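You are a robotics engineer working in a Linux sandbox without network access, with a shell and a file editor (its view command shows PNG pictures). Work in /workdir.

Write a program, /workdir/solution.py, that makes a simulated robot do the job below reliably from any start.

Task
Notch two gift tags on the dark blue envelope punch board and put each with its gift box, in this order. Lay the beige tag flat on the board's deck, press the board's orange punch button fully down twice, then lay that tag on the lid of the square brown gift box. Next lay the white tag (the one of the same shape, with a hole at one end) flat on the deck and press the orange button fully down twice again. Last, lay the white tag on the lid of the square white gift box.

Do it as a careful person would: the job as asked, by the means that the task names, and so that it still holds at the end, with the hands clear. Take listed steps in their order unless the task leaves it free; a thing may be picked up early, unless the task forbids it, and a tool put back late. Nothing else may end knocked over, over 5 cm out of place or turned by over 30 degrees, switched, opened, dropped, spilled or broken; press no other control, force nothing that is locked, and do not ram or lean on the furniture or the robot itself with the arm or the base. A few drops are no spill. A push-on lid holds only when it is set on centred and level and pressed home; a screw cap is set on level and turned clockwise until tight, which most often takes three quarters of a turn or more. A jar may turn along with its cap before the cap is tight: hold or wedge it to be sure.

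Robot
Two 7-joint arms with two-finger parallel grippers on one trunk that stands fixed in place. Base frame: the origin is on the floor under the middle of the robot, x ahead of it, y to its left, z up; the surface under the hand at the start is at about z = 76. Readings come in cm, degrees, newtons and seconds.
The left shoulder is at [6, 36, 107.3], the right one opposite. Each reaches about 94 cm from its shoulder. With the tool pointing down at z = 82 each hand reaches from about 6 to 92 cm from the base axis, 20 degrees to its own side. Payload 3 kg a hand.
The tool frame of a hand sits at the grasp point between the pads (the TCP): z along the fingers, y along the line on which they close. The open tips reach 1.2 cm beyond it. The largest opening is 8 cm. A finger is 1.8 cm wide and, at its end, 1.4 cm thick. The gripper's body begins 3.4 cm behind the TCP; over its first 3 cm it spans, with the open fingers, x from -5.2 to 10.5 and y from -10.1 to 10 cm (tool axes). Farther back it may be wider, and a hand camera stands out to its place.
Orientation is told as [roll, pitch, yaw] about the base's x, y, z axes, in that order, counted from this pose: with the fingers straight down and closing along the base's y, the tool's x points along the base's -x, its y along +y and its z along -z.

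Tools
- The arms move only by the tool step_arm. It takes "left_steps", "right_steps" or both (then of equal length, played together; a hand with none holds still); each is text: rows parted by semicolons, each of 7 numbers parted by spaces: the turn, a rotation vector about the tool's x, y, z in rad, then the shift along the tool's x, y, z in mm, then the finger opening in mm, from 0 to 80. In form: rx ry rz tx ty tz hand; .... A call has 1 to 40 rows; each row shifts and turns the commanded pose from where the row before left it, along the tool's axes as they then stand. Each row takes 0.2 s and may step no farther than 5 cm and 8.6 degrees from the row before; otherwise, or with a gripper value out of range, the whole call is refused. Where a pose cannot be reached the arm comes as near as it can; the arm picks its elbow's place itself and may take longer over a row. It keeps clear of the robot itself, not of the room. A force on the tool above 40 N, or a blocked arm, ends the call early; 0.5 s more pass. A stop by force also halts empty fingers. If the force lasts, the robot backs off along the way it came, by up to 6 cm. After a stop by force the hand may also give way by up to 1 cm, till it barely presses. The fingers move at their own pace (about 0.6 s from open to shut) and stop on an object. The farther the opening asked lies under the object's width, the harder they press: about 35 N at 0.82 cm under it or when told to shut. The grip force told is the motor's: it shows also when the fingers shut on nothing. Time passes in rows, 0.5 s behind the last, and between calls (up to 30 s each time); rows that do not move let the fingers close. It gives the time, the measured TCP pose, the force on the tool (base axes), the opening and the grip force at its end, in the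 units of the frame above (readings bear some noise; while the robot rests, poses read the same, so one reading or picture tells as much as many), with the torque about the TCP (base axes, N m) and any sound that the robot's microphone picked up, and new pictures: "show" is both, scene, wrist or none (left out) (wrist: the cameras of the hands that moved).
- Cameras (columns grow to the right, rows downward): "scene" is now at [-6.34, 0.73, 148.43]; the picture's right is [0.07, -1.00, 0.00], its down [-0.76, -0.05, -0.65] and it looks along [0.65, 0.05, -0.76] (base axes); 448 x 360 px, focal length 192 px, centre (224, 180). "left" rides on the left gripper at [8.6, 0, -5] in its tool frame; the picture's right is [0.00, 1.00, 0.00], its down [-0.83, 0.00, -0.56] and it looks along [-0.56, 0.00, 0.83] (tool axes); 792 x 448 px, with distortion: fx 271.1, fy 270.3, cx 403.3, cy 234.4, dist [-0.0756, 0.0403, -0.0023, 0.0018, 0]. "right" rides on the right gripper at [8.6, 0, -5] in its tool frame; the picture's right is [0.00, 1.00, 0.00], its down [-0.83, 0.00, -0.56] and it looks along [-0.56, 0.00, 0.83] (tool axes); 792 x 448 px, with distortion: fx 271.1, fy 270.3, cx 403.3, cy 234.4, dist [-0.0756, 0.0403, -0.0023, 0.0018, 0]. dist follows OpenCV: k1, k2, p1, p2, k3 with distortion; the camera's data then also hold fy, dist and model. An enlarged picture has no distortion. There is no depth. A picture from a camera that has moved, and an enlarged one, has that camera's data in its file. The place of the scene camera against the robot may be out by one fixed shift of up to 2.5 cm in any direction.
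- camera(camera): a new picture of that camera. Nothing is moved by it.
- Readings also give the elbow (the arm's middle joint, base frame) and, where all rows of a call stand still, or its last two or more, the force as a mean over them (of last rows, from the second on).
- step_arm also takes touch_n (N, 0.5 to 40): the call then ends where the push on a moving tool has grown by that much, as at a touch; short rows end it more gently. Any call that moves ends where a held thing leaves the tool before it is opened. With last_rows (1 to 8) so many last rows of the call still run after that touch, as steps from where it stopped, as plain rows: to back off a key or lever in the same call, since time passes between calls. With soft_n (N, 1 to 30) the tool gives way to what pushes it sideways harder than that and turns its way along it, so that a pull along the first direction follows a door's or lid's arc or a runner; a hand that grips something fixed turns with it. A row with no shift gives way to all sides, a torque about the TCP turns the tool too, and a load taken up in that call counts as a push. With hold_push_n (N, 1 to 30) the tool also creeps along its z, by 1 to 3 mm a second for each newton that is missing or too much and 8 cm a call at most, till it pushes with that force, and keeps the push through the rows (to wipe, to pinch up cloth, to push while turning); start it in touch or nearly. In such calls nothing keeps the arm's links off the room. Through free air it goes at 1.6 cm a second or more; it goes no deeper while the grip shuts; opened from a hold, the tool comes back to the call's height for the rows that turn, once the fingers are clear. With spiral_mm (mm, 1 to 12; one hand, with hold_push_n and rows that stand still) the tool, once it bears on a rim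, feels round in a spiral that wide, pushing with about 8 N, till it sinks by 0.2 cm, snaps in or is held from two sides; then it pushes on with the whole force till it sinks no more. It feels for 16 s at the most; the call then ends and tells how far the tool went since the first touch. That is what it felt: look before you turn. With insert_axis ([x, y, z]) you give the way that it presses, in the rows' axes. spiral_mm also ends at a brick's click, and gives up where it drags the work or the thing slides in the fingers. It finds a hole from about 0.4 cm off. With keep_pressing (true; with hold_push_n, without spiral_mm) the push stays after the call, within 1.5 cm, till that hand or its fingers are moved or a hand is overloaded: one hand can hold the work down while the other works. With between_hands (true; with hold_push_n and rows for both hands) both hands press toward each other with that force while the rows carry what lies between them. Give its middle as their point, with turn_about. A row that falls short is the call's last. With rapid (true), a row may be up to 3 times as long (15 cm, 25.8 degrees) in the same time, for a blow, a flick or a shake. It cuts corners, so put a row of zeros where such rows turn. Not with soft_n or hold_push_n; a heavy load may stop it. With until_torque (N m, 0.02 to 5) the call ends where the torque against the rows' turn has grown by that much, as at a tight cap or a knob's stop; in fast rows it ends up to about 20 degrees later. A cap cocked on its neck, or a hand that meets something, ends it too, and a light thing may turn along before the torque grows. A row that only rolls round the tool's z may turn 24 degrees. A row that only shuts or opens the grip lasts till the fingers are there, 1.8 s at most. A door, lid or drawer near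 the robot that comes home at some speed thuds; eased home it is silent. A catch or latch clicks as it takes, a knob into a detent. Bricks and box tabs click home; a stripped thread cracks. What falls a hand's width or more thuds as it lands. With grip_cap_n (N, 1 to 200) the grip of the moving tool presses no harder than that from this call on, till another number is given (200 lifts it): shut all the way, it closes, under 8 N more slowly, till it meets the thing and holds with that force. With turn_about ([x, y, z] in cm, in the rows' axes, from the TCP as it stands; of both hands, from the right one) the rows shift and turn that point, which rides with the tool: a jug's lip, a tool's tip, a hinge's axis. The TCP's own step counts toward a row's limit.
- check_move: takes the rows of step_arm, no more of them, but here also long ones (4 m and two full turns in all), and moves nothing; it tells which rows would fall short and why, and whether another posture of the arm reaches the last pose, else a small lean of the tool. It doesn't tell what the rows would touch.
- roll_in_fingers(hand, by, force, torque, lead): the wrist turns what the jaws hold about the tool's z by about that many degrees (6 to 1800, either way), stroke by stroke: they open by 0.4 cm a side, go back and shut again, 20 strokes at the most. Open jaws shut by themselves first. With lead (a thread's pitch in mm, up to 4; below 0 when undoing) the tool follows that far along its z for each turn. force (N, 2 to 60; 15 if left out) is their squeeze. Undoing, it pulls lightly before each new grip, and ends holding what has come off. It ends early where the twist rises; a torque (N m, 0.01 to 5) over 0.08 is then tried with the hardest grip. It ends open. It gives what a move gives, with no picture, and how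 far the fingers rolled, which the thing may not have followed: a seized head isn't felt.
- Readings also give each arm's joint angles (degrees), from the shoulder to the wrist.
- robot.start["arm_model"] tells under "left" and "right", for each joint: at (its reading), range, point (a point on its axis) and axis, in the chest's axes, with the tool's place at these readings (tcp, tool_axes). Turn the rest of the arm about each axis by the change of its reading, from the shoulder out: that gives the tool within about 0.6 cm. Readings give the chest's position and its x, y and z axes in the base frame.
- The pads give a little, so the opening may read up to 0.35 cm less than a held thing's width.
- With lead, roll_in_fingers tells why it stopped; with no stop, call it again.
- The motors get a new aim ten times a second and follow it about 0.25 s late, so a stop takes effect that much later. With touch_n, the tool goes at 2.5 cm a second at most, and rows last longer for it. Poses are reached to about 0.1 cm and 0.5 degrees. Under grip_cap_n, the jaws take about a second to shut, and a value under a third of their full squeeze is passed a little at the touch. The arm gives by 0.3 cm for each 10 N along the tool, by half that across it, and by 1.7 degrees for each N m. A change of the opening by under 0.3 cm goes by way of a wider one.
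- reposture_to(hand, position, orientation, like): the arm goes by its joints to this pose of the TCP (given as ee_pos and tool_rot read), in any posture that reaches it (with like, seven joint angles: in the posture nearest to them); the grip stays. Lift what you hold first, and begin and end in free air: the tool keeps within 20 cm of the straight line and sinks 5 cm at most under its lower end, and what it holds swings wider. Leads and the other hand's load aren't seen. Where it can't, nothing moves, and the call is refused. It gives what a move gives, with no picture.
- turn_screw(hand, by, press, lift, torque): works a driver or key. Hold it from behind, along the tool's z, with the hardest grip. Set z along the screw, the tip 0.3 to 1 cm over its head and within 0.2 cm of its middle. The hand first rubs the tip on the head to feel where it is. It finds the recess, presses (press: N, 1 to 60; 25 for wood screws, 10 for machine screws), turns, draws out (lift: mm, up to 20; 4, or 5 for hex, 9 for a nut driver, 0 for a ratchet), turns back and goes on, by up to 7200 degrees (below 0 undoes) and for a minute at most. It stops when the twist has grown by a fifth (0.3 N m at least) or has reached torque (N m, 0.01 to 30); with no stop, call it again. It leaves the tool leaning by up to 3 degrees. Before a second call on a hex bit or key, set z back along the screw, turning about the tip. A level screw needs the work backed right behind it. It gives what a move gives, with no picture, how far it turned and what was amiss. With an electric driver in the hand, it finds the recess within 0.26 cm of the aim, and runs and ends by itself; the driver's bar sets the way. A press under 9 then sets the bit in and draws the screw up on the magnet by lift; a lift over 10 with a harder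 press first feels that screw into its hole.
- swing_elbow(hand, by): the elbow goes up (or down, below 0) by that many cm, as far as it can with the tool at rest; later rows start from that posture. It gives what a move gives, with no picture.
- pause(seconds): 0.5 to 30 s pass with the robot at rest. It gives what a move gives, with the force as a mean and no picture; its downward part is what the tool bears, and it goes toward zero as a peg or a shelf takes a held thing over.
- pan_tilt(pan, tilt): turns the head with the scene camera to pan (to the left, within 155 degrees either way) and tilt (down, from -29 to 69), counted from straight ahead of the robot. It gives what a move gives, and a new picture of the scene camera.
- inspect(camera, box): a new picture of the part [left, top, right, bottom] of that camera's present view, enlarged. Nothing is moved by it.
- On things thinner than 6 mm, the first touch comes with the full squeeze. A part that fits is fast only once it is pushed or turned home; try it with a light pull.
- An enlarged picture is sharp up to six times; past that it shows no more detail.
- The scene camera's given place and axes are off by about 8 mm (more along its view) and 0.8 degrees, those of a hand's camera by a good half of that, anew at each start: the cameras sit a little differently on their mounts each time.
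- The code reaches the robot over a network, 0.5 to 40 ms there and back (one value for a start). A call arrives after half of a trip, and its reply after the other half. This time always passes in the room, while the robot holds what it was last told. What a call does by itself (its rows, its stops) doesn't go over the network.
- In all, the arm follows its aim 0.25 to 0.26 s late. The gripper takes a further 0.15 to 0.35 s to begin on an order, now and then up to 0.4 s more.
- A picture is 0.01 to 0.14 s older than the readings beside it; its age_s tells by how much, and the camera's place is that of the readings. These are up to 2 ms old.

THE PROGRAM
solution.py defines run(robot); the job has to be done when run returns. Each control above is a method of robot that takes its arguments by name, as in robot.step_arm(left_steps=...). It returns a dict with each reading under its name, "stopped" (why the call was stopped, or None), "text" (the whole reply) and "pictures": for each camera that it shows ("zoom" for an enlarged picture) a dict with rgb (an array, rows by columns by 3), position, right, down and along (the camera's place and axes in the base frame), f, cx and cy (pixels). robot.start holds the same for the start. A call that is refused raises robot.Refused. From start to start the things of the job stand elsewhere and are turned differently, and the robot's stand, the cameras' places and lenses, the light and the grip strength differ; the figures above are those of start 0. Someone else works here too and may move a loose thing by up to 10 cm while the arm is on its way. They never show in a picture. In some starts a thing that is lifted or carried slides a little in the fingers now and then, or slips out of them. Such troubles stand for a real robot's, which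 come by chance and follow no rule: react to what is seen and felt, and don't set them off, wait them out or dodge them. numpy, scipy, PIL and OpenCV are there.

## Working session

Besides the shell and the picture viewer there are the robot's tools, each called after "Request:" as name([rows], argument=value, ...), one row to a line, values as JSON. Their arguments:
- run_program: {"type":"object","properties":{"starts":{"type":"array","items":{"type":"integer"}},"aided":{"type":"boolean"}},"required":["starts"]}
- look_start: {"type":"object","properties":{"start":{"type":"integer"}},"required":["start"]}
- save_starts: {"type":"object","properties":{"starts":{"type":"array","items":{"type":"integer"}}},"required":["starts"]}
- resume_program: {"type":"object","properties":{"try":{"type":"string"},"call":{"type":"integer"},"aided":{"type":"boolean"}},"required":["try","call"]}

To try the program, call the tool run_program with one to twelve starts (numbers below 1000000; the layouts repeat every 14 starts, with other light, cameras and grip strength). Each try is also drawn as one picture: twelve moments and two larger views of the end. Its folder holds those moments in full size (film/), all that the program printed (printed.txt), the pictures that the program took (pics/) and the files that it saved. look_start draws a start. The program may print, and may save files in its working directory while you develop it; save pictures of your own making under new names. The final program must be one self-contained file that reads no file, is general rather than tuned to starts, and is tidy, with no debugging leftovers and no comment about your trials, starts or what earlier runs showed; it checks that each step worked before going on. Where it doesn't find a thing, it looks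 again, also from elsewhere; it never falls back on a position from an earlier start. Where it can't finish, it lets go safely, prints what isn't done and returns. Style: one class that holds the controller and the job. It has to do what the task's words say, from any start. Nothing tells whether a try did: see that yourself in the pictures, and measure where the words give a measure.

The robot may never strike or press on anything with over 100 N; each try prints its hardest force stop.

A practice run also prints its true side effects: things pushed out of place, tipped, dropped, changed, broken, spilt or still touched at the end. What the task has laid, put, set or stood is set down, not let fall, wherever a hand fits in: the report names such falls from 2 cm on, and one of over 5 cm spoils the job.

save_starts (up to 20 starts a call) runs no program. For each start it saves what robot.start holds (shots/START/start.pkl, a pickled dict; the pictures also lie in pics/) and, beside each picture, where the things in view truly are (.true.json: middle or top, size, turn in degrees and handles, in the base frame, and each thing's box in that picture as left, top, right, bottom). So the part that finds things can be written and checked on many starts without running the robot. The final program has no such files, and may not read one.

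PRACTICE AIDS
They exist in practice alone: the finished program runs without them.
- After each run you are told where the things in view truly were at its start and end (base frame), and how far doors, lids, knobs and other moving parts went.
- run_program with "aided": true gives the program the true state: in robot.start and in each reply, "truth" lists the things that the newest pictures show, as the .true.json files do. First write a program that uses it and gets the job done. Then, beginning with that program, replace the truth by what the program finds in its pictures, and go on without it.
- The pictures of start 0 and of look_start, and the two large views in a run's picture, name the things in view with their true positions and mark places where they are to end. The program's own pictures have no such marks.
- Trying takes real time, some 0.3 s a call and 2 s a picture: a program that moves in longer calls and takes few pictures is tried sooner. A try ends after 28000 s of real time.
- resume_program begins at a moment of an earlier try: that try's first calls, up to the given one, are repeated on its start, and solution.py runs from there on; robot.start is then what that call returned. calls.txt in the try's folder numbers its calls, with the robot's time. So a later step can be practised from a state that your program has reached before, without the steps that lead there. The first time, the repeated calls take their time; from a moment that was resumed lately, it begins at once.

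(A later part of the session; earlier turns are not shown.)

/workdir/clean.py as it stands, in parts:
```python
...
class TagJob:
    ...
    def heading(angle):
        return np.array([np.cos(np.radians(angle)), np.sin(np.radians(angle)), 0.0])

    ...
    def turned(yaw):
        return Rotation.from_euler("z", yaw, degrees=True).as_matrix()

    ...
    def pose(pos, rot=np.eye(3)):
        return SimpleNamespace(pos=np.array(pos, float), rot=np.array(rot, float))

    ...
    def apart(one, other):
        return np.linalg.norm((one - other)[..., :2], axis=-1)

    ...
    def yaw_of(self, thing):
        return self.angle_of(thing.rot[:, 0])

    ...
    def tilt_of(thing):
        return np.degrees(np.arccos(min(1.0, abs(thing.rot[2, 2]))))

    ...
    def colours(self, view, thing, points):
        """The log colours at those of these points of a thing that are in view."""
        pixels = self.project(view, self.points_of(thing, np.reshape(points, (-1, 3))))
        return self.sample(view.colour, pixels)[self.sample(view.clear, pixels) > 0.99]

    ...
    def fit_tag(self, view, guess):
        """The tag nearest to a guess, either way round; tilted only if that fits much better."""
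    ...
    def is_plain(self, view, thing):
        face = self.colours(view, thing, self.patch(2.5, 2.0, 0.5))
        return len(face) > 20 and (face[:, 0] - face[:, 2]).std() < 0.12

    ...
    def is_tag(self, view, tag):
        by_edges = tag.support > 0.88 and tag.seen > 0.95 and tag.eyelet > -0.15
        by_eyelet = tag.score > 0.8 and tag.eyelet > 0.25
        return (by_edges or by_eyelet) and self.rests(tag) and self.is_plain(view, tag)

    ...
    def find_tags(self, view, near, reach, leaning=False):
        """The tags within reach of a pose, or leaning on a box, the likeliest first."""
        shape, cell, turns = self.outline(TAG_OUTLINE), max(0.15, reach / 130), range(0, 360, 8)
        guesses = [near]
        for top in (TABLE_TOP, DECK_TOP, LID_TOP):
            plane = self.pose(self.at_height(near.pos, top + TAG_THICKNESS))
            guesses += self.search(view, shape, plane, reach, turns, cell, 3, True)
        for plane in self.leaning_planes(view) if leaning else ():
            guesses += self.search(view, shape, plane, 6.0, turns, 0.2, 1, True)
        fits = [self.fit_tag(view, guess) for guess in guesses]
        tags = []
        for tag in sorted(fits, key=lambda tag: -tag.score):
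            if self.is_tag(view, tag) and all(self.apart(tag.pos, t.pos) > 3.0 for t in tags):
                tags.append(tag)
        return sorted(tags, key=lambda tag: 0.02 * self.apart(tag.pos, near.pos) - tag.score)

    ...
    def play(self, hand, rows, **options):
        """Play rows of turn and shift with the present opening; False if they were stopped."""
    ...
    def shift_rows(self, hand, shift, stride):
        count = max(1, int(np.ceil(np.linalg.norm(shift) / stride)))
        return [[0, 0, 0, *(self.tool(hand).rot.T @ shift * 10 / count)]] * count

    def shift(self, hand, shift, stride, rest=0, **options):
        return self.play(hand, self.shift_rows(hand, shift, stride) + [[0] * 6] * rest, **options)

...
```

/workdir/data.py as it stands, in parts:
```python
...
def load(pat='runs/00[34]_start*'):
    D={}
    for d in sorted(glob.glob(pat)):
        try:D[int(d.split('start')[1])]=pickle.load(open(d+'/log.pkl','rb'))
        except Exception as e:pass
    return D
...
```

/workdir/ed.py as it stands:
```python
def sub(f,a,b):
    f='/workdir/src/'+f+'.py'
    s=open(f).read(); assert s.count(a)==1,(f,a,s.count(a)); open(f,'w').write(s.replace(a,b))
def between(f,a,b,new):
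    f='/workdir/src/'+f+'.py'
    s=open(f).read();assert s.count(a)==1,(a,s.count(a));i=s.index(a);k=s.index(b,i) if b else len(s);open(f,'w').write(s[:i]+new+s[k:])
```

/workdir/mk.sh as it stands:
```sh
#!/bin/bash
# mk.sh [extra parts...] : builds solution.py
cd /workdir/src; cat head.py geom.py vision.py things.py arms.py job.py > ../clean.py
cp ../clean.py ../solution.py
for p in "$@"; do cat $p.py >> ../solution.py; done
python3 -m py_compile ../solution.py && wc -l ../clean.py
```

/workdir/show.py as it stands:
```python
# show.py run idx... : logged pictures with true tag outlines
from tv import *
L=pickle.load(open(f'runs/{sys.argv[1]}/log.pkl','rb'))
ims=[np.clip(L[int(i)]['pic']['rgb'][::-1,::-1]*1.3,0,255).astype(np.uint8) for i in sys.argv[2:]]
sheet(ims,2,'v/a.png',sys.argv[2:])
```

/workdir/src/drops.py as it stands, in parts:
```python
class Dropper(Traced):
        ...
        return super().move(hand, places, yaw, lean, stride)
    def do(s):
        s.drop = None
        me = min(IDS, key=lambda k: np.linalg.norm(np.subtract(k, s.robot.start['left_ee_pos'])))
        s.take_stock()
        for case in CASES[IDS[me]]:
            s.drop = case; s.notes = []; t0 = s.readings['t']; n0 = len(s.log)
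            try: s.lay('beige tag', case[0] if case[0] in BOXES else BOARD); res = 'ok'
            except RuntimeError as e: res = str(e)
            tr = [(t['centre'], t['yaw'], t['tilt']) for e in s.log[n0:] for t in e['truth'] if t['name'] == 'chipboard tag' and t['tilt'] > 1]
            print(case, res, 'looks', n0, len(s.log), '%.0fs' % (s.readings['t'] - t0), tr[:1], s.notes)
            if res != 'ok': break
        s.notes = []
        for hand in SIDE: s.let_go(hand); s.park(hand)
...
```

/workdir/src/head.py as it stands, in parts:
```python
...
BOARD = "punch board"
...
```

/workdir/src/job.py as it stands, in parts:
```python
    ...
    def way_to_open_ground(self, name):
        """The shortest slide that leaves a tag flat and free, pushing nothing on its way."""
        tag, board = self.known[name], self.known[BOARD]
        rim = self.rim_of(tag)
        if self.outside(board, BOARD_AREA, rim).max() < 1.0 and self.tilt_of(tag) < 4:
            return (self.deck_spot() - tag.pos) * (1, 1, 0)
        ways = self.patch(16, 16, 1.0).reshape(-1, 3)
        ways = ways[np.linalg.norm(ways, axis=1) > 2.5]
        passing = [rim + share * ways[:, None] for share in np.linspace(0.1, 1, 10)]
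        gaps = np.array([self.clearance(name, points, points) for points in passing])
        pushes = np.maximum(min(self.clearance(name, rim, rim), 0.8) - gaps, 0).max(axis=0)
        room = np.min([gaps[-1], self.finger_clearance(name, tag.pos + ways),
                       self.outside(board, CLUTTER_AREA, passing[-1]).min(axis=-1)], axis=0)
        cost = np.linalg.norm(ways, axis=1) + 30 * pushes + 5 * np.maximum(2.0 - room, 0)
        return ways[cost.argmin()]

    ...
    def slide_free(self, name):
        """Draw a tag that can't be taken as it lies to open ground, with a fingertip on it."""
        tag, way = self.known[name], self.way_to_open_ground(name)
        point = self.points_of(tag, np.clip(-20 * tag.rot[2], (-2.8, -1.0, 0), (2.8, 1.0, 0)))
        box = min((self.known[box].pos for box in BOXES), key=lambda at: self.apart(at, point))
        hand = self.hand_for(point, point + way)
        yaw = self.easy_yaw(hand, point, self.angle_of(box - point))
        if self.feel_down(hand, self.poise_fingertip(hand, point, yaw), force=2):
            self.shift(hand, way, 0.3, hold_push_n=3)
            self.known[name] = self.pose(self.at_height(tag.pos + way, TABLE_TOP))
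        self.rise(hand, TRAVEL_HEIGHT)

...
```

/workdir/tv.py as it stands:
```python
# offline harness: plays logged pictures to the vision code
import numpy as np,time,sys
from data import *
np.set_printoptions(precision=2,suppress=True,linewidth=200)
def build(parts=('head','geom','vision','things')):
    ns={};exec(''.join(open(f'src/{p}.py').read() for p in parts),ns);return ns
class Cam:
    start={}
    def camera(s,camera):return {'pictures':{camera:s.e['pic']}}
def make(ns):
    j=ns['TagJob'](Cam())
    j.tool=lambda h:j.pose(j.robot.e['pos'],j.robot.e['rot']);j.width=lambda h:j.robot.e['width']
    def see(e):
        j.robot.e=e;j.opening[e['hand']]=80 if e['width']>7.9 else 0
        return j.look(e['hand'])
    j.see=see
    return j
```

```bash
cd /workdir && for r in 1 2; do grep -E "INJECT|LOOK|hold_push|=> way|slide_free|touch_n': 2" runs/007_start$r/trace.txt | cut -c1-190 | awk '/slide_free/{print prev} /slide_free|INJECT|way|hold_push|touch_n/{print; if($0~/hold_push/) want=1; next} {prev=$0; if(want){print; want=0}}' | sed 's/  */ /g' | head -60; echo; done
```

```text
 44.4 INJECT punch board -15.2 1 90
 54.4 LOOK 6 [([61.6, -0.9, 77.0], -90.0, 20), ([52.0, 30.2, 76.1], 107.0, 0)]
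 54.4 slide_free beige tag
 54.4 => way_to_open_ground [-7. 0. 0.]
 67.7 . r 32 [60.57, -0.43, 77.63] [0.3, 0.0, 51.6] F [-1.0, 1.0, 0.2] w 0.01 {'touch_n': 2} the force on the tool changed by as much as was a 
 73.1 . r 24 [53.57, -0.37, 77.37] [0.2, -0.1, 51.6] F [1.0, -0.6, 2.7] w 0.01 {'hold_push_n': 3} 
 77.0 LOOK 7 [([50.1, 1.2, 76.1], -86.0, 0), ([52.0, 30.2, 76.1], 107.0, 0)]
 140.2 INJECT punch board -16.5 1 90
 149.2 LOOK 14 [([60.8, -0.9, 77.0], -90.0, 19), ([52.0, 30.2, 76.1], 107.0, 0)]
 149.2 slide_free beige tag
 149.2 => way_to_open_ground [-6. 0. 0.]
 159.5 . r 33 [60.0, -0.72, 78.53] [-0.3, 0.1, 53.5] F [0.0, 0.2, 0.3] w 0.01 {'touch_n': 2} the force on the tool changed by as much as was a 
 164.0 . r 20 [54.1, -0.75, 77.25] [-0.3, 0.0, 53.4] F [2.4, -0.8, 1.5] w 0.01 {'hold_push_n': 3} 
 168.1 LOOK 15 [([60.4, -0.9, 76.9], -89.0, 17), ([52.0, 30.2, 76.1], 107.0, 0)]
 174.5 LOOK 16 [([60.4, -0.9, 76.9], -89.0, 17), ([52.0, 30.2, 76.1], 107.0, 0)]
 174.5 slide_free beige tag
 174.5 => way_to_open_ground [-6. 0. 0.]
 185.6 . r 34 [59.43, -0.63, 78.34] [0.1, 0.2, 55.0] F [0.5, -0.4, 0.8] w 0.0 {'touch_n': 2} the force on the tool changed by as much as was a 
 190.2 . r 20 [53.49, -0.57, 77.23] [0.0, 0.0, 54.9] F [2.1, -1.4, 4.1] w 0.0 {'hold_push_n': 3} 
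 195.2 LOOK 17 [([59.8, -0.9, 76.8], -89.0, 15), ([52.0, 30.2, 76.1], 107.0, 0)]
 201.3 LOOK 18 [([59.8, -0.9, 76.8], -89.0, 15), ([52.0, 30.2, 76.1], 107.0, 0)]
 201.3 slide_free beige tag
 201.3 => way_to_open_ground [-5. 0. 0.]
 212.8 . r 33 [58.87, -0.48, 78.24] [-0.1, 0.2, 56.2] F [0.1, -0.2, 0.9] w 0.0 {'touch_n': 2} the force on the tool changed by as much as was a 
 216.7 . r 17 [53.93, -0.46, 77.37] [-0.3, 0.1, 56.2] F [1.8, 0.3, 2.7] w 0.0 {'hold_push_n': 3} 
 220.8 LOOK 19 [([58.1, -0.7, 76.3], -88.0, 5), ([52.0, 30.2, 76.1], 107.0, 0)]
 232.9 LOOK 20 [([58.1, -0.7, 76.3], -88.0, 5), ([52.0, 30.2, 76.1], 107.0, 0)]
 232.9 slide_free beige tag
 232.9 => way_to_open_ground [-4. 0. 0.]
 252.1 . r 37 [57.08, -1.05, 77.64] [-0.2, -0.3, 61.3] F [0.6, 0.3, 0.4] w 0.0 {'touch_n': 2} the force on the tool changed by as much as was a 
 255.5 . r 14 [53.16, -1.09, 77.39] [-0.2, -0.3, 61.4] F [1.7, 0.2, 2.4] w 0.0 {'hold_push_n': 3} 
 259.8 LOOK 21 [([55.5, -0.6, 76.1], -87.0, 0), ([52.0, 30.2, 76.1], 107.0, 0)]
 311.5 INJECT punch board -15.5 1 45
 368.5 INJECT punch board -18.5 1 90
 384.2 LOOK 33 [([58.7, -0.7, 76.3], -90.0, 5), ([52.0, 30.2, 76.1], 107.0, 0)]
 384.2 slide_free beige tag
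 384.2 => way_to_open_ground [-4. 0. 0.]
 396.6 . r 35 [58.59, -0.34, 77.76] [-0.1, 0.1, 56.7] F [-0.3, -0.5, 0.9] w 0.01 {'touch_n': 2} the force on the tool changed by as much as was a 
 400.0 . r 14 [54.65, -0.33, 77.39] [-0.1, 0.1, 56.7] F [0.4, -0.1, 1.9] w 0.01 {'hold_push_n': 3} 
 404.1 LOOK 34 [([56.5, -0.6, 76.1], -90.0, 0), ([52.0, 30.2, 76.1], 107.0, 0)]
 423.2 LOOK 36 [([56.5, -0.6, 76.1], -90.0, 0), ([52.0, 30.2, 76.1], 107.0, 0)]
 423.2 slide_free beige tag
 423.2 => way_to_open_ground [-2. -2. 0.]
 435.5 . r 36 [56.32, -0.35, 77.4] [-0.1, 0.1, 64.0] F [-0.2, 0.3, -0.5] w 0.0 {'touch_n': 2} the force on the tool changed by as much as was a 
 438.1 . r 10 [54.31, -2.41, 77.37] [-0.1, 0.0, 64.0] F [-0.8, 0.9, 1.8] w 0.0 {'hold_push_n': 3} 
 442.4 LOOK 37 [([55.2, -1.9, 76.1], -90.0, 0), ([52.0, 30.2, 76.1], 107.0, 0)]
 495.0 INJECT white tag 2 1 30

 47.4 INJECT brown box 0 6.0 0
 57.0 LOOK 7 [([59.6, -2.6, 76.1], 180.0, 0), ([56.8, 22.5, 76.1], 173.0, 0)]
 57.0 slide_free beige tag
 57.0 => way_to_open_ground [0. 6. 0.]
 73.6 . l 36 [59.42, -3.04, 77.42] [-0.2, 0.0, -86.6] F [-0.3, 0.4, 0.9] w 0.0 {'touch_n': 2} the force on the tool changed by as much as was a 
 78.1 . l 20 [59.39, 2.99, 77.38] [-0.1, -0.1, -86.6] F [0.4, -1.9, 3.2] w 0.0 {'hold_push_n': 3} 
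 86.0 LOOK 8 [([59.8, 2.0, 76.1], 180.0, 0), ([56.8, 22.5, 76.1], 173.0, 0)]
 132.0 INJECT brown box 0 7.5 20
 149.9 LOOK 15 [([59.8, -1.8, 76.1], -163.0, 0), ([56.8, 22.5, 76.1], 173.0, 0)]
 149.9 slide_free beige tag
 149.9 => way_to_open_ground [0. 6. 0.]
 168.8 . l 36 [59.83, -2.28, 77.39] [0.0, 0.1, -89.4] F [0.6, -0.1, 0.3] w 0.0 {'touch_n': 2} the force on the tool changed by as much as was a 
 173.3 . l 20 [59.81, 3.72, 77.38] [0.0, 0.0, -89.4] F [-0.2, -1.0, 4.9] w 0.0 {'hold_push_n': 3} 
 182.0 LOOK 16 [([60.1, 1.5, 76.1], -164.0, 0), ([56.8, 22.5, 76.1], 173.0, 0)]
 230.8 INJECT brown box 0 3.0 10
 281.4 INJECT brown box 1 5.2 -20
 298.3 LOOK 29 [([61.8, -2.7, 76.1], 179.0, 0), ([56.8, 22.5, 76.1], 173.0, 0)]
 298.3 slide_free beige tag
 298.3 => way_to_open_ground [0. 7. 0.]
 317.3 . l 36 [61.65, -2.81, 77.38] [-0.1, 0.2, -106.4] F [1.0, -1.4, 0.3] w 0.0 {'touch_n': 2} the force on the tool changed by as much as was a 
 322.6 . l 24 [61.69, 4.11, 77.37] [0.0, 0.1, -106.4] F [-0.1, -1.0, 3.4] w 0.0 {'hold_push_n': 3} 
 332.7 LOOK 30 [([62.1, 1.6, 76.1], 178.0, 0), ([56.8, 22.5, 76.1], 173.0, 0)]
 332.7 LOOK 30 [([62.1, 1.6, 76.1], 178.0, 0), ([56.8, 22.5, 76.1], 173.0, 0)]
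 332.7 slide_free beige tag
 332.7 => way_to_open_ground [-2. 2. 0.]
 351.6 . l 35 [62.3, 1.24, 77.4] [-0.1, -0.1, -102.0] F [0.2, 0.6, 0.6] w 0.0 {'touch_n': 2} the force on the tool changed by as much as was a 
 354.1 . l 10 [60.23, 3.24, 77.39] [-0.1, -0.1, -102.0] F [0.3, -0.5, 2.5] w 0.0 {'hold_push_n': 3} 
 363.3 LOOK 31 [([60.9, 2.8, 76.1], 178.0, 0), ([56.8, 22.5, 76.1], 173.0, 0)]
```

```bash
cd /workdir && awk '$1>403 && $1<424' runs/007_start1/trace.txt | sed 's/  */ /g' | cut -c1-170;  awk '$1>494 && $1<540' runs/007_start1/trace.txt | grep -E "LOOK|find" | sed 's/  */ /g' | cut -c1-170; python3 show.py 007_start1 34 35 42 44
```

```text
 404.1 . r 8 [54.58, -0.59, 89.86] [0.1, 0.0, -0.2] F [-0.1, 0.4, 0.5] w 7.99 
 404.1 LOOK 34 [([56.5, -0.6, 76.1], -90.0, 0), ([52.0, 30.2, 76.1], 107.0, 0)]
 404.1 find beige tag view <[54.65 -0.71 76. ] y0 t0 > 14.00
 404.1 => find [<[56.42 -0.56 76.1 ] y-90 t0 sup0.97 see1.00 eye0.46>]
 404.1 grasp_place beige tag right
 404.1 => grasp_place [56.42 -0.56 77.13]
 404.1 pick_up beige tag right [56.42 -0.56 77.13]
 409.8 . r 12 [56.44, -0.54, 89.21] [0.3, -0.1, 89.8] F [0.1, -0.8, 0.6] w 6.58 
 410.8 . r 2 [56.74, -0.46, 81.59] [-0.2, -0.2, 89.6] F [0.0, -0.3, -0.3] w 6.58 
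 410.8 LOOK 35 [([56.5, -0.6, 76.1], -90.0, 0), ([52.0, 30.2, 76.1], 107.0, 0)]
 411.7 . r 1 [56.37, -0.64, 81.59] [-0.4, 0.3, 89.6] F [0.1, 0.3, 0.7] w 6.58 
 417.4 . r 37 [56.27, -0.5, 77.59] [-0.4, 0.3, 89.6] F [0.0, 0.6, -0.5] w 6.58 {'touch_n': 3} the force on the tool changed by as much as was a 
 418.9 . r 1 [56.19, -0.52, 77.64] [0.1, 0.4, 89.6] F [0.3, -0.4, 0.5] w 0.0 
 420.2 . r 1 [56.19, -0.52, 77.64] [0.1, 0.4, 89.6] F [0.8, 0.0, -0.2] w 6.59 
 422.0 . r 6 [55.8, -0.36, 88.18] [-0.1, 0.3, 89.7] F [-0.1, 0.3, -0.1] w 6.59 
 422.0 => pick_up False
 422.0 locate beige tag [68.36 -0.91 77.22]
 423.2 . r 1 [56.56, -0.62, 90.21] [0.1, -0.2, 89.7] F [0.3, 0.1, 0.0] w 7.97 
 423.2 LOOK 36 [([56.5, -0.6, 76.1], -90.0, 0), ([52.0, 30.2, 76.1], 107.0, 0)]
 423.2 find beige tag view <[56.42 -0.56 76.1 ] y-90 t0 sup0.97 see1.00 eye0.46> 14.00
 423.2 => find [<[56.41 -0.6 76.13] y-90 t0 sup0.97 see1.00 eye0.71>]
 423.2 grasp_place beige tag right
 423.2 => grasp_place [56.41 -0.6 77.16]
 423.2 slide_free beige tag
 423.2 way_to_open_ground beige tag
 423.2 => way_to_open_ground [-2. -2. 0.]
 505.4 LOOK 42 [([53.6, 28.9, 76.3], -148.0, 0), ([52.0, 30.2, 76.1], 107.0, 0)]
 505.4 find beige tag view <[51.84 23.61 77.2 ] y30 t0 > 14.00
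 505.4 => find []
 517.2 LOOK 43 [([53.6, 28.9, 76.3], -148.0, 0), ([52.0, 30.2, 76.1], 107.0, 0)]
 517.2 find beige tag view <[58. 0. 76.] y0 t0 > 42.00
 517.2 => find []
 536.2 LOOK 44 [([53.6, 28.9, 76.3], -148.0, 0), ([52.0, 30.2, 76.1], 107.0, 0)]
 536.2 find beige tag view <[58. 0. 76.] y0 t0 > 42.00
 536.2 => find []
```

View /workdir/v/a.png

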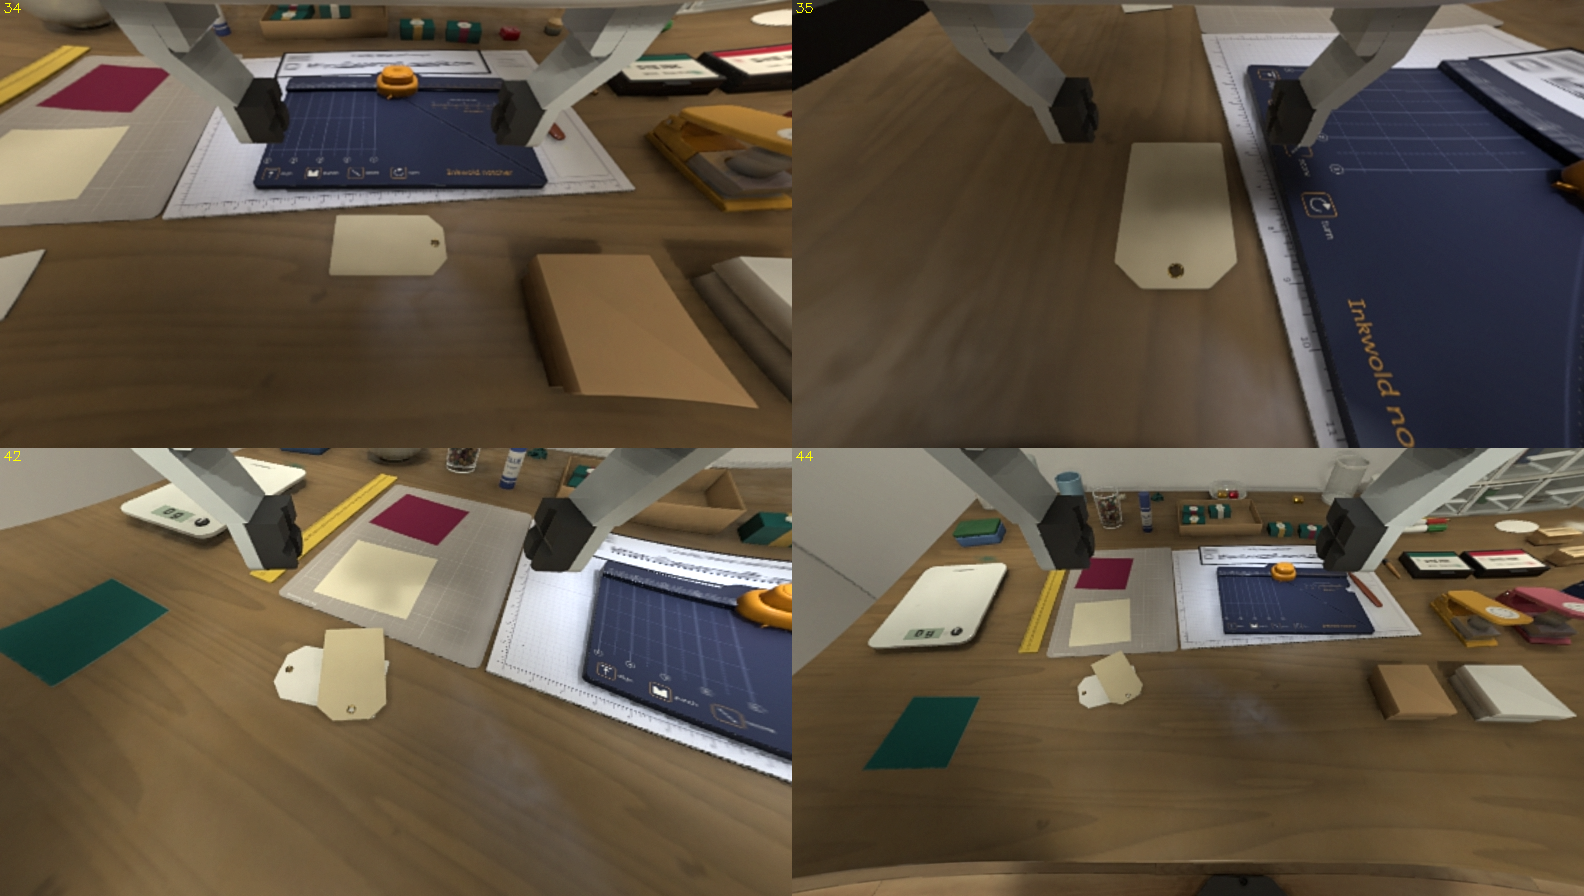

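```bash
cd /workdir && cat > t14.py <<'E'
from tv import *
ns=build();j=make(ns)
L=pickle.load(open(f'runs/{sys.argv[1]}/log.pkl','rb'))
for i in map(int,sys.argv[2:]):
    e=L[i];j.camera_error=dict(e['cal']);j.known=e['known'];v=j.see(e)
    for T in [t for t in e['truth'] if t['name']=='chipboard tag']:
        t=j.fit_tag(v,j.pose(np.array(T['centre'])+(0,0,.1),j.turned(T['yaw'])))
        c=np.array([j.heading(a) for a in range(0,360,30)])
        prof=np.array([j.colours(v,t,ns['EYELET']+r*c).mean() for r in (0,.1,.2,.3,.4,.5,.65)])
        print(i,T['centre'],t.pos,'yaw %.0f tilt %.0f sup %.2f seen %.2f eye %.2f'%(j.yaw_of(t),j.tilt_of(t),t.support,t.seen,t.eyelet),j.is_plain(v,t),prof[-1]-prof)
E
python3 t14.py 007_start1 34 35 42 44 46 48 2>&1 | grep -v -i "warn\|ret ="
```

```text
  prof=np.array([j.colours(v,t,ns['EYELET']+r*c).mean() for r in (0,.1,.2,.3,.4,.5,.65)])
34 [56.5, -0.6, 76.1] [56.43 -0.56 76.1 ] yaw -90 tilt 0 sup 0.97 seen 1.00 eye 0.46 True [0.61 0.59 0.5  0.31 0.13 0.03 0.  ]
34 [52.0, 30.2, 76.1] [52.04 30.4  76.23] yaw 107 tilt 0 sup 0.31 seen 0.22 eye 0.00 False [nan nan nan nan nan nan nan]
35 [56.5, -0.6, 76.1] [56.45 -0.56 76.01] yaw -90 tilt 0 sup 0.97 seen 1.00 eye 0.95 True [ 1.03  1.02  0.97  0.52  0.09 -0.    0.  ]
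35 [52.0, 30.2, 76.1] [51.89 30.43 76.29] yaw 107 tilt 0 sup 0.33 seen 0.19 eye 0.00 False [nan nan nan nan nan nan nan]
42 [53.6, 28.9, 76.3] [53.38 28.83 76.33] yaw -148 tilt 0 sup 0.87 seen 1.00 eye 0.15 True [-0.02  0.04  0.18  0.22  0.11  0.03  0.  ]
42 [52.0, 30.2, 76.1] [51.8  30.07 76.25] yaw 107 tilt 0 sup 0.52 seen 1.00 eye 0.62 True [0.83 0.8  0.67 0.41 0.16 0.03 0.  ]
44 [53.6, 28.9, 76.3] [53.18 28.75 76.48] yaw -148 tilt 0 sup 0.83 seen 1.00 eye -0.04 True [0.06 0.07 0.07 0.07 0.05 0.02 0.  ]
44 [52.0, 30.2, 76.1] [51.42 29.91 76.66] yaw 107 tilt 0 sup 0.54 seen 1.00 eye 0.28 True [0.51 0.5  0.39 0.26 0.13 0.05 0.  ]
46 [53.6, 28.9, 76.3] [53.41 28.71 76.43] yaw -147 tilt 0 sup 0.84 seen 1.00 eye 0.10 True [0.07 0.11 0.19 0.21 0.12 0.03 0.  ]
46 [52.0, 30.2, 76.1] [51.8  29.83 76.47] yaw 107 tilt 0 sup 0.54 seen 1.00 eye 0.59 True [0.82 0.78 0.62 0.38 0.16 0.04 0.  ]
48 [53.6, 28.9, 76.3] [52.8  28.89 76.74] yaw -148 tilt 0 sup 0.85 seen 1.00 eye -0.05 True [0.06 0.07 0.07 0.06 0.04 0.02 0.  ]
48 [52.0, 30.2, 76.1] [51.32 30.1  76.5 ] yaw 106 tilt 0 sup 0.52 seen 1.00 eye 0.26 True [0.51 0.49 0.38 0.25 0.14 0.05 0.  ]
```

```bash
cd /workdir && python3 - <<'E'
from ed import *
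sub('things','by_edges = tag.support > 0.88 and tag.seen > 0.95 and tag.eyelet > -0.15','by_edges = tag.support > 0.8 and tag.score > 0.88 and tag.seen > 0.95 and tag.eyelet > -0.15')
sub('things','0.02 * self.apart(tag.pos, near.pos)','0.03 * self.apart(tag.pos, near.pos)')
sub('job','''np.clip(-20 * tag.rot[2], (-2.8, -1.0, 0), (2.8, 1.0, 0)))''','''np.clip(-20 * tag.rot[2], (-3.6, -1.6, 0), (3.6, 1.6, 0)))''')
sub('job','''            self.shift(hand, way, 0.3, hold_push_n=3)
''','''            self.play(hand, [[0] * 6] * 6 + self.shift_rows(hand, way, 0.2), hold_push_n=5)
''')
sub('job','5 * np.maximum(2.0 - room, 0)','5 * np.maximum(2.5 - room, 0)')
E
cat > src/cases.py <<'E'
W, B, O = 'white box', 'brown box', 'white tag'
CASES = {0: [(W, -5.5, 0, 0), (W, -7.5, 0, 0), (W, -4.3, 0.5, 10), (W, -6.5, 0, -15)],
         1: [(BOARD, -16.5, 1, 90), (BOARD, -18.5, 1, 90), (B, 0, 4.2, 0), (B, 0, 4.7, 15), (O, 2, 1, 30)]}
E
sed -i 's/            if res != .ok.: break/            if res != "ok": break/' src/drops.py
python3 - <<'E'
s=open('/workdir/src/drops.py').read()
s=s.replace("    def do(s):","    def slide_free(s, name):\n        if sum('slide_free' in n for n in s.notes) >= 4: raise RuntimeError('slides fail')\n        return super().slide_free(name)\n    def do(s):")
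open('/workdir/src/drops.py','w').write(s)
E
./mk.sh debug ids cases drops debug_run; cat t9.py
```

```text
967 ../clean.py
from tv import *
ns=build();globals().update({k:v for k,v in ns.items() if k.isupper()});D=load()
from collections import defaultdict
R=defaultdict(list);rng=np.random.default_rng(0);what=sys.argv[1]
for s in sorted(D):
    j=make(ns);MID=j.pose(TABLE_MIDDLE);j.see(D[s][0]);j.see(D[s][1])
    for e in D[s]:
        n=e['name'];T=D[s][1]['T'];b=np.array(T['orange punch button']['centre'])
        L={k+' box':np.array(T[k+' gift box lid']['top']) for k in('brown','white')}
        if what=='a' and n in('survey','board'):
            v=j.see(e);F=j.find_boards(v,MID if n=='survey' else j.pose(b+rng.uniform(-3,3,3)),40 if n=='survey' else 14)
            if not F:print(s,n,e['hand'],'no board')
            else:R['board',n].append([*(F[0].pos-b)[:2],j.yaw_of(F[0]),F[0].support])
        if what=='a' and n in('survey','box','lid3'):
          v=j.see(e)
          for k,c in L.items():
            if n!='survey' and j.apart(c,e['pos'])>5:continue
            if n=='lid3':
                if e['width']<4:continue
                tag=j.find_held_tag(v);F=[j.find_lid_under(v,tag,j.pose(c+rng.uniform(-.5,.5,3)))];F=[f for f in F if f]
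                for off in ([0,4,0],[4,0,0],[-3,-3,0]):
                    g=j.find_lid_under(v,tag,j.pose(c+off))
                    if g and j.apart(g.pos,c)>0.6:print(s,'false lid under',off,g.pos-c,round(g.support,2))
            else:F=j.find_lids(k,v,MID if n=='survey' else j.pose(c+rng.uniform(-1,1,3)),{'survey':40}.get(n,14))
            if not F:print(s,n,e['hand'],'no',k);continue
            f=F[0]
            if j.apart(f.pos,c)>(3 if n=='survey' else 0.6):print(s,n,e['hand'],k,'wrong',f.pos-c,round(f.support,2));continue
            R[k,n].append([*(f.pos-c),j.wrap(j.yaw_of(f),0,90),f.support,f.seen])
        if what=='b' and (n in('survey','laid_whit','lost','end') or n in('taghover','laid_deck','laid_brow') and rng.random()<0.25):
            v=j.see(e);TT=[t for t in e['truth'] if t['name']=='chipboard tag'];t0=time.time()
            near=MID if n in('survey','end') else j.pose(e['pos']-[0,0,14]+rng.uniform(-3,3,3));reach=40 if n in('survey','end') else 14
            F=j.find_tags(v,near,reach);R['time',n].append([time.time()-t0])
            for f in F:
                if not any(j.apart(f.pos,np.array(t['centre']))<2 for t in TT):print(s,n,'false',f.pos,round(f.support,2),round(f.eyelet,2))
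            for t in TT:
                c=np.array(t['centre'])+[0,0,.1];m=[f for f in F if j.apart(f.pos,c)<2]
                if m:f=m[0];R['tag',n].append([*(f.pos-c),j.wrap(j.yaw_of(f)-t['yaw'],0,180),j.tilt_of(f)-t['tilt'],f.support,f.eyelet])
                elif j.apart(c,near.pos)<(40 if reach>20 else 8):print(s,n,'missed',c)
for k,r in R.items():
    r=np.array(r);print(k,len(r),'  min',np.nanmin(r,0),'max',np.nanmax(r,0))
```

Request:
run_program(starts=[0,1], aided=true)

```text
start 0: the program ran to its end; ended at 113 s after 55 calls; force stops 0; side effects: gift tag doesn't lie flat; picture: runs/008_start0/film.png
truly, at the start (base frame, cm): chipboard tag middle [54.1, 9.9, 76.1], turned 116.0 degrees; punch board deck top [74.0, 0.3, 77.2], turned -90.0 degrees; orange punch button middle [82.5, -1.7, 79.1], slid to -0.0 (shut 0.0, open 0.8); brown gift box lid top [55.0, -14.0, 79.7], turned -90.0 degrees; chipboard tag middle [55.1, 22.4, 76.1], turned -168.0 degrees; white gift box lid top [55.0, -27.0, 79.7], turned -90.0 degrees; card square middle [70.4, 33.5, 76.3]; gift box lid middle [55.0, -27.0, 78.9], turned -90.0 degrees; gift box middle [55.0, -27.0, 77.7], turned -90.0 degrees; craft mat middle [78.1, 31.5, 76.1], turned -86.0 degrees; gift box lid middle [55.0, -14.0, 78.9], turned -90.0 degrees; circle punch lever middle [69.7, -32.6, 80.2], turned to -0.0 degrees (shut 0.0, open 7.0); gift box middle [55.0, -14.0, 77.7], turned -90.0 degrees; ruler middle [79.0, 45.5, 76.1], turned 2.0 degrees; card square middle [84.4, 35.1, 76.3]; kitchen scale tare button middle [66.8, 57.9, 77.9], slid to -0.0 (shut 0.0, open 0.2)
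truly, at the end (base frame, cm): chipboard tag middle [48.9, -27.0, 78.3], turned 0.0 degrees; punch board deck top [74.0, 0.3, 77.2], turned -90.0 degrees; orange punch button middle [82.5, -1.7, 79.1], slid to -0.0 (shut 0.0, open 0.8); brown gift box lid top [55.0, -14.0, 79.7], turned -90.0 degrees; chipboard tag middle [55.1, 22.4, 76.1], turned -168.0 degrees; white gift box lid top [55.3, -27.0, 79.7], turned -90.0 degrees; gift box lid middle [55.3, -27.0, 78.9], turned -90.0 degrees; gift box middle [55.2, -27.0, 77.7], turned -90.0 degrees; card square middle [50.0, 55.0, 76.0]; gift box lid middle [55.0, -14.0, 78.9], turned -90.0 degrees; gift box middle [55.0, -14.0, 77.7], turned -90.0 degrees; circle punch lever middle [69.7, -32.6, 80.2], turned to -0.0 degrees (shut 0.0, open 7.0); heart punch lever middle [70.4, -43.5, 80.3], turned to -0.0 degrees (shut 0.0, open 7.0); card square middle [70.4, 33.5, 76.3]; circle punch middle [70.3, -32.5, 77.5], turned -86.0 degrees; heart punch middle [70.8, -43.5, 77.5], turned -95.0 degrees
truly, parts that move: orange punch button slides from 0 (shut) to 8 (open) mm: -0 at the start, -0 to -0 on the way, -0 at the end; circle punch lever turns from 0 (shut) to 7 (open) degrees: -0 at the start, -0 to -0 on the way, -0 at the end; kitchen scale tare button slides from 0 (shut) to 2 (open) mm: -0 at the start, -0 to -0 on the way, -0 at the end; heart punch lever turns from 0 (shut) to 7 (open) degrees: -0 at the start, -0 to -0 on the way, -0 at the end; flower embosser lever turns from 0 (shut) to 7 (open) degrees: -0 at the start, -0 to -0 on the way, -0 at the end
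('white box', -5.5, 0, 0) slides fail looks 4 12 92s [([49.2, -26.9, 78.5], 0.0, 33)] ['45 no-sight_lid', '51 slide_free', '66 slide_free', '80 slide_free', '94 slide_free']
t 112.9 looks 12 []

start 1: the program ran to its end; ended at 869 s after 285 calls; force stops 0; side effects: none; picture: runs/008_start1/film.png
truly, at the start (base frame, cm): chipboard tag middle [42.7, 6.6, 76.1], turned -31.0 degrees; punch board deck top [69.0, 0.3, 77.2], turned -90.0 degrees; orange punch button middle [77.5, -1.7, 79.1], slid to -0.0 (shut 0.0, open 0.8); brown gift box lid top [50.0, -14.0, 79.7], turned -90.0 degrees; chipboard tag middle [52.0, 30.2, 76.1], turned 107.0 degrees; white gift box lid top [50.0, -27.0, 79.7], turned -90.0 degrees; gift box lid middle [50.0, -14.0, 78.9], turned -90.0 degrees; circle punch lever middle [64.7, -32.6, 80.2], turned to -0.0 degrees (shut 0.0, open 7.0); gift box lid middle [50.0, -27.0, 78.9], turned -90.0 degrees; gift box middle [50.0, -14.0, 77.7], turned -90.0 degrees; gift box middle [50.0, -27.0, 77.7], turned -90.0 degrees; scoring tool middle [74.7, -17.9, 76.7], turned 13.0 degrees; circle punch middle [65.4, -32.5, 77.5], turned -86.0 degrees; envelope punch board middle [71.6, -1.8, 77.5], turned -90.0 degrees; heart punch lever middle [65.4, -43.4, 80.3], turned to -0.0 degrees (shut 0.0, open 7.0); card square middle [65.4, 33.6, 76.3]
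truly, at the end (base frame, cm): chipboard tag middle [68.4, -0.9, 77.3], turned 89.0 degrees; punch board deck top [69.0, 0.3, 77.2], turned -90.0 degrees; orange punch button middle [77.5, -1.7, 79.1], slid to -0.0 (shut 0.0, open 0.8); brown gift box lid top [50.0, -17.6, 79.7], turned -88.0 degrees; chipboard tag middle [37.2, 21.9, 76.1], turned 106.0 degrees; white gift box lid top [50.0, -27.0, 79.7], turned -90.0 degrees; gift box lid middle [50.0, -27.0, 78.9], turned -90.0 degrees; gift box middle [50.0, -27.0, 77.7], turned -90.0 degrees; card square middle [45.0, 55.0, 76.0]; gift box lid middle [50.0, -17.6, 78.9], turned -88.0 degrees; gift box middle [50.0, -17.5, 77.7], turned -88.0 degrees; circle punch lever middle [64.7, -32.6, 80.2], turned to -0.0 degrees (shut 0.0, open 7.0); heart punch lever middle [65.4, -43.4, 80.3], turned to -0.0 degrees (shut 0.0, open 7.0); circle punch middle [65.4, -32.5, 77.5], turned -86.0 degrees; card square middle [65.4, 33.6, 76.3]; heart punch middle [65.9, -43.5, 77.5], turned -95.0 degrees
truly, parts that move: orange punch button slides from 0 (shut) to 8 (open) mm: -0 at the start, -0 to -0 on the way, -0 at the end; circle punch lever turns from 0 (shut) to 7 (open) degrees: -0 at the start, -0 to -0 on the way, -0 at the end; heart punch lever turns from 0 (shut) to 7 (open) degrees: -0 at the start, -0 to -0 on the way, -0 at the end; kitchen scale tare button slides from 0 (shut) to 2 (open) mm: -0 at the start, -0 to -0 on the way, -0 at the end; flower embosser lever turns from 0 (shut) to 7 (open) degrees: -0 at the start, -0 to -0 on the way, -0 at the end
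('punch board', -16.5, 1, 90) ok looks 4 10 93s [([60.8, -0.8, 76.8], -90.0, 16)] ['47 no-set_down', '56 slide_free']
('punch board', -18.5, 1, 90) ok looks 10 18 139s [([58.9, -0.7, 76.3], -89.0, 5)] ['134 no-set_down', '141 slide_free', '177 slide_free']
('brown box', 0, 4.2, 0) ok looks 18 37 248s [([49.9, -9.7, 78.6], -180.0, 70)] ['276 no-sight_lid', '279 no-find', '292 no-find', '326 no-find', '338 no-find', '378 slide_free', '407 slide_free', '454 no-sight_lid']
('brown box', 0, 4.7, 15) ok looks 37 45 95s [] ['520 no-sight_lid', '536 slide_free']
('white tag', 2, 1, 30) ok looks 45 60 270s [] ['616 right hand out of reach, approached as far as the ', '619 no-set_down', '627 no-find', '638 no-find', '658 no-find', '678 no-find', '698 no-find', '717 no-find', '734 no-find', '751 no-find', '786 slide_free']
t 868.6 looks 60 []
```

```bash
cd /workdir && cat > tf.sh <<'E'
#!/bin/bash
# tf.sh run from to [pattern]
awk -v a=$2 -v b=$3 '$1>=a && $1<=b' runs/$1/trace.txt | grep -E "${4:-.}" | sed 's/  */ /g; s/the force on the tool changed by as much as was a/TOUCH/' | cut -c1-175
E
chmod +x tf.sh; ./tf.sh 008_start0 50 95 "LOOK|touch_n|hold_push|=> way"; echo; ./tf.sh 008_start1 140 200 "LOOK|touch_n|hold_push|=> way|=> grasp"; echo;  ./tf.sh 008_start1 276 460 "LOOK|touch_n|hold_push|=> way|=> find"; echo; ./tf.sh 008_start1 620 820 "LOOK|touch_n|hold_push|=> way|=> find"
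```

```text
 51.2 LOOK 7 [([49.2, -26.9, 78.5], 0.0, 33), ([55.1, 22.4, 76.1], -168.0, 0)]
 51.2 => way_to_open_ground [-5. 0. 0.]
 61.6 . r 34 [46.18, -26.75, 78.42] [0.1, 0.2, -1.4] F [-1.4, -0.5, 0.6] w 0.01 {'touch_n': 2} TOUCH 
 62.8 . r 17 [46.17, -26.85, 78.47] [0.1, 0.3, -1.4] F [-0.3, 0.8, 0.5] w 0.01 {'touch_n': 2} TOUCH 
 65.9 LOOK 8 [([49.2, -27.0, 78.5], 0.0, 32), ([55.1, 22.4, 76.1], -168.0, 0)]
 65.9 => way_to_open_ground [-5. 0. 0.]
 76.0 . r 34 [46.2, -26.76, 78.49] [-0.1, 0.2, -1.8] F [-0.4, -0.5, -0.3] w 0.0 {'touch_n': 2} TOUCH 
 77.1 . r 18 [46.09, -26.77, 78.42] [-0.1, 0.2, -1.8] F [0.0, 0.9, 0.7] w 0.0 {'touch_n': 2} TOUCH 
 79.8 LOOK 9 [([49.1, -27.0, 78.4], 0.0, 31), ([55.1, 22.4, 76.1], -168.0, 0)]
 79.8 => way_to_open_ground [-5. 0. 0.]
 89.9 . r 35 [46.06, -26.71, 78.42] [0.3, 0.3, -1.5] F [0.6, 0.6, 0.6] w 0.0 {'touch_n': 2} TOUCH 
 91.1 . r 19 [45.96, -26.76, 78.37] [0.3, 0.3, -1.5] F [-0.2, 0.7, 0.5] w 0.0 {'touch_n': 2} TOUCH 
 94.2 LOOK 10 [([49.0, -27.0, 78.4], 0.0, 31), ([55.1, 22.4, 76.1], -168.0, 0)]
 94.2 => way_to_open_ground [-5. 0. 0.]

 140.8 LOOK 13 [([58.9, -0.7, 76.3], -89.0, 5), ([52.0, 30.2, 76.1], 107.0, 0)]
 140.8 => way_to_open_ground [-5. 0. 0.]
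 165.8 . l 31 [57.57, 0.59, 77.63] [0.3, 0.1, -117.2] F [-0.3, -0.5, 0.5] w 0.01 {'touch_n': 2} 
 176.9 LOOK 14 [([58.9, -0.7, 76.3], -89.0, 5), ([52.0, 30.2, 76.1], 107.0, 0)]
 176.9 => way_to_open_ground [-5. 0. 0.]

 279.2 LOOK 20 [([49.9, -9.7, 78.6], -180.0, 70), ([52.0, 30.2, 76.1], 107.0, 0)]
 279.2 => find []
 292.5 LOOK 21 [([49.9, -9.7, 78.6], -180.0, 70), ([52.0, 30.2, 76.1], 107.0, 0)]
 292.5 => find []
 308.9 LOOK 22 [([49.9, -9.7, 78.6], -180.0, 70), ([52.0, 30.2, 76.1], 107.0, 0)]
 308.9 => find [<[49.43 -9.26 78.96] y180 t69 sup0.90 see1.00 eye0.37>]
 325.7 LOOK 23 [([49.9, -9.7, 78.6], -180.0, 70), ([52.0, 30.2, 76.1], 107.0, 0)]
 325.7 => find []
 338.1 LOOK 24 [([49.9, -9.7, 78.6], -180.0, 70), ([52.0, 30.2, 76.1], 107.0, 0)]
 338.1 => find []
 358.1 LOOK 25 [([49.9, -9.7, 78.6], -180.0, 70), ([52.0, 30.2, 76.1], 107.0, 0)]
 358.1 => find [<[49.79 -9.66 78.46] y-179 t68 sup0.90 see1.00 eye0.46>]
 378.3 LOOK 26 [([49.9, -9.7, 78.6], -180.0, 70), ([52.0, 30.2, 76.1], 107.0, 0)]
 378.3 => find [<[49.9 -9.67 78.4 ] y180 t68 sup0.89 see1.00 eye-0.14>]
 378.3 => way_to_open_ground [-7. 3. 0.]
 390.6 . r 33 [49.45, -9.02, 78.82] [0.1, 0.2, 97.2] F [-0.7, -1.1, 0.0] w 0.0 {'touch_n': 2} TOUCH 
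 391.9 . r 18 [49.38, -9.0, 78.72] [0.1, 0.2, 97.2] F [-0.1, 0.0, 1.4] w 0.0 {'touch_n': 2} TOUCH 
 402.0 . r 45 [42.41, -5.94, 77.39] [-0.2, -0.3, 97.1] F [1.8, -0.2, 4.1] w 0.0 {'hold_push_n': 5} 
 407.1 LOOK 27 [([44.6, -8.8, 76.1], -178.0, 0), ([52.0, 30.2, 76.1], 107.0, 0)]
 407.1 => find [<[44.43 -8.8 76.16] y-179 t0 sup0.97 see1.00 eye0.64>]
 407.1 => way_to_open_ground [-2. 4. 0.]
 422.5 . r 35 [44.52, -8.77, 77.38] [0.1, 0.0, 137.0] F [-0.2, -0.5, 0.9] w 0.0 {'touch_n': 2} TOUCH 
 428.8 . r 29 [42.59, -4.87, 77.37] [0.0, 0.0, 137.0] F [-0.4, -1.6, 4.0] w 0.0 {'hold_push_n': 5} 
 436.0 LOOK 28 [([43.0, -5.4, 76.1], -179.0, 0), ([52.0, 30.2, 76.1], 107.0, 0)]
 436.0 => find [<[42.94 -5.39 76.22] y-179 t0 sup0.97 see1.00 eye0.72>]
 441.3 LOOK 29 [([43.0, -5.4, 76.1], -179.0, 0), ([52.0, 30.2, 76.1], 107.0, 0)]
 448.6 . r 37 [42.8, -5.38, 77.23] [0.0, 0.0, 0.8] F [-0.5, 0.8, 0.8] w 6.63 {'touch_n': 3} TOUCH 
 454.2 LOOK 30 [([52.1, -14.1, 80.7], 179.0, 0), ([52.0, 30.2, 76.1], 107.0, 0)]

 626.7 LOOK 47 [([53.4, 29.2, 76.3], -150.0, 0), ([52.0, 30.2, 76.1], 107.0, 0)]
 626.7 => find []
 638.3 LOOK 48 [([53.4, 29.2, 76.3], -150.0, 0), ([52.0, 30.2, 76.1], 107.0, 0)]
 638.3 => find []
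 658.1 LOOK 49 [([53.4, 29.2, 76.3], -150.0, 0), ([52.0, 30.2, 76.1], 107.0, 0)]
 658.1 => find []
 677.6 LOOK 50 [([53.4, 29.2, 76.3], -150.0, 0), ([52.0, 30.2, 76.1], 107.0, 0)]
 677.6 => find []
 698.4 LOOK 51 [([53.4, 29.2, 76.3], -150.0, 0), ([52.0, 30.2, 76.1], 107.0, 0)]
 698.4 => find []
 716.7 LOOK 52 [([53.4, 29.2, 76.3], -150.0, 0), ([52.0, 30.2, 76.1], 107.0, 0)]
 716.7 => find []
 734.3 LOOK 53 [([53.4, 29.2, 76.3], -150.0, 0), ([52.0, 30.2, 76.1], 107.0, 0)]
 734.3 => find []
 751.1 LOOK 54 [([53.4, 29.2, 76.3], -150.0, 0), ([52.0, 30.2, 76.1], 107.0, 0)]
 751.1 => find []
 772.1 LOOK 55 [([53.4, 29.2, 76.3], -150.0, 0), ([52.0, 30.2, 76.1], 107.0, 0)]
 772.1 => find [<[53.3 29.17 76.41] y-150 t0 sup0.82 see1.00 eye0.22>]
 785.8 LOOK 56 [([53.4, 29.2, 76.3], -150.0, 0), ([52.0, 30.2, 76.1], 107.0, 0)]
 785.8 => find [<[53.28 29.15 76.28] y-151 t0 sup0.86 see1.00 eye0.28>]
 785.8 => way_to_open_ground [-15. -8. 0.]
 800.8 . l 36 [53.3, 29.05, 77.56] [-0.4, -0.1, -94.0] F [0.5, 0.2, 1.9] w 0.01 {'touch_n': 2} TOUCH 
```

```bash
cd /workdir && python3 t14.py 008_start1 13 47 48 50 2>&1 | grep -v -i "warn\|ret =\|nan\|prof"; ./tf.sh 008_start1 136 177 "find|LOOK"; python3 show.py 008_start1 13 20 26 47
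```

```text
13 [58.9, -0.7, 76.3] [58.81 -0.77 76.39] yaw -90 tilt 0 sup 0.67 seen 1.00 eye 0.86 True [1.25 1.18 0.88 0.44 0.13 0.01 0.  ]
13 [52.0, 30.2, 76.1] [52.3  29.21 76.49] yaw 107 tilt 0 sup 0.95 seen 1.00 eye -0.08 True [0.23 0.21 0.17 0.12 0.07 0.03 0.  ]
47 [53.4, 29.2, 76.3] [53.33 29.04 76.29] yaw -151 tilt 0 sup 0.81 seen 1.00 eye 0.14 True [-0.02  0.05  0.17  0.21  0.12  0.03  0.  ]
47 [52.0, 30.2, 76.1] [51.82 30.03 76.22] yaw 107 tilt 0 sup 0.59 seen 1.00 eye 0.59 True [0.76 0.74 0.63 0.4  0.17 0.04 0.  ]
48 [53.4, 29.2, 76.3] [53.49 28.68 76.66] yaw -151 tilt 0 sup 0.75 seen 1.00 eye 0.09 True [0.21 0.21 0.19 0.15 0.09 0.04 0.  ]
48 [52.0, 30.2, 76.1] [51.85 29.25 76.88] yaw 106 tilt 0 sup 0.63 seen 1.00 eye 0.31 True [0.58 0.52 0.41 0.27 0.14 0.05 0.  ]
50 [53.4, 29.2, 76.3] [53.56 28.9  76.53] yaw -150 tilt 0 sup 0.80 seen 1.00 eye 0.18 True [0.16 0.2  0.25 0.21 0.1  0.03 0.  ]
50 [52.0, 30.2, 76.1] [52.06 29.57 76.71] yaw 107 tilt 0 sup 0.56 seen 0.87 eye 0.56 True [0.68 0.68 0.59 0.38 0.16 0.04 0.  ]
 136.7 LOOK 12 [([58.9, -0.7, 76.3], -89.0, 5), ([52.0, 30.2, 76.1], 107.0, 0)]
 136.7 find beige tag view <[66.79 -0.81 77.2 ] y90 t0 > 14.00
 136.7 => find [<[58.8 -0.66 76.36] y-90 t5 sup0.86 see1.00 eye0.80>]
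 140.8 LOOK 13 [([58.9, -0.7, 76.3], -89.0, 5), ([52.0, 30.2, 76.1], 107.0, 0)]
 140.8 find beige tag view <[58.8 -0.66 76.36] y-90 t5 sup0.86 see1.00 eye0.80> 14.00
 140.8 => find [<[58.88 -1.05 77.29] y-89 t7 sup0.77 see1.00 eye0.58>]
 176.9 LOOK 14 [([58.9, -0.7, 76.3], -89.0, 5), ([52.0, 30.2, 76.1], 107.0, 0)]
 176.9 find beige tag view <[58.88 -1.05 77.29] y-89 t7 sup0.77 see1.00 eye0.58> 14.00
 176.9 => find [<[58.93 -1.06 77.33] y-89 t7 sup0.73 see1.00 eye0.63>]
```

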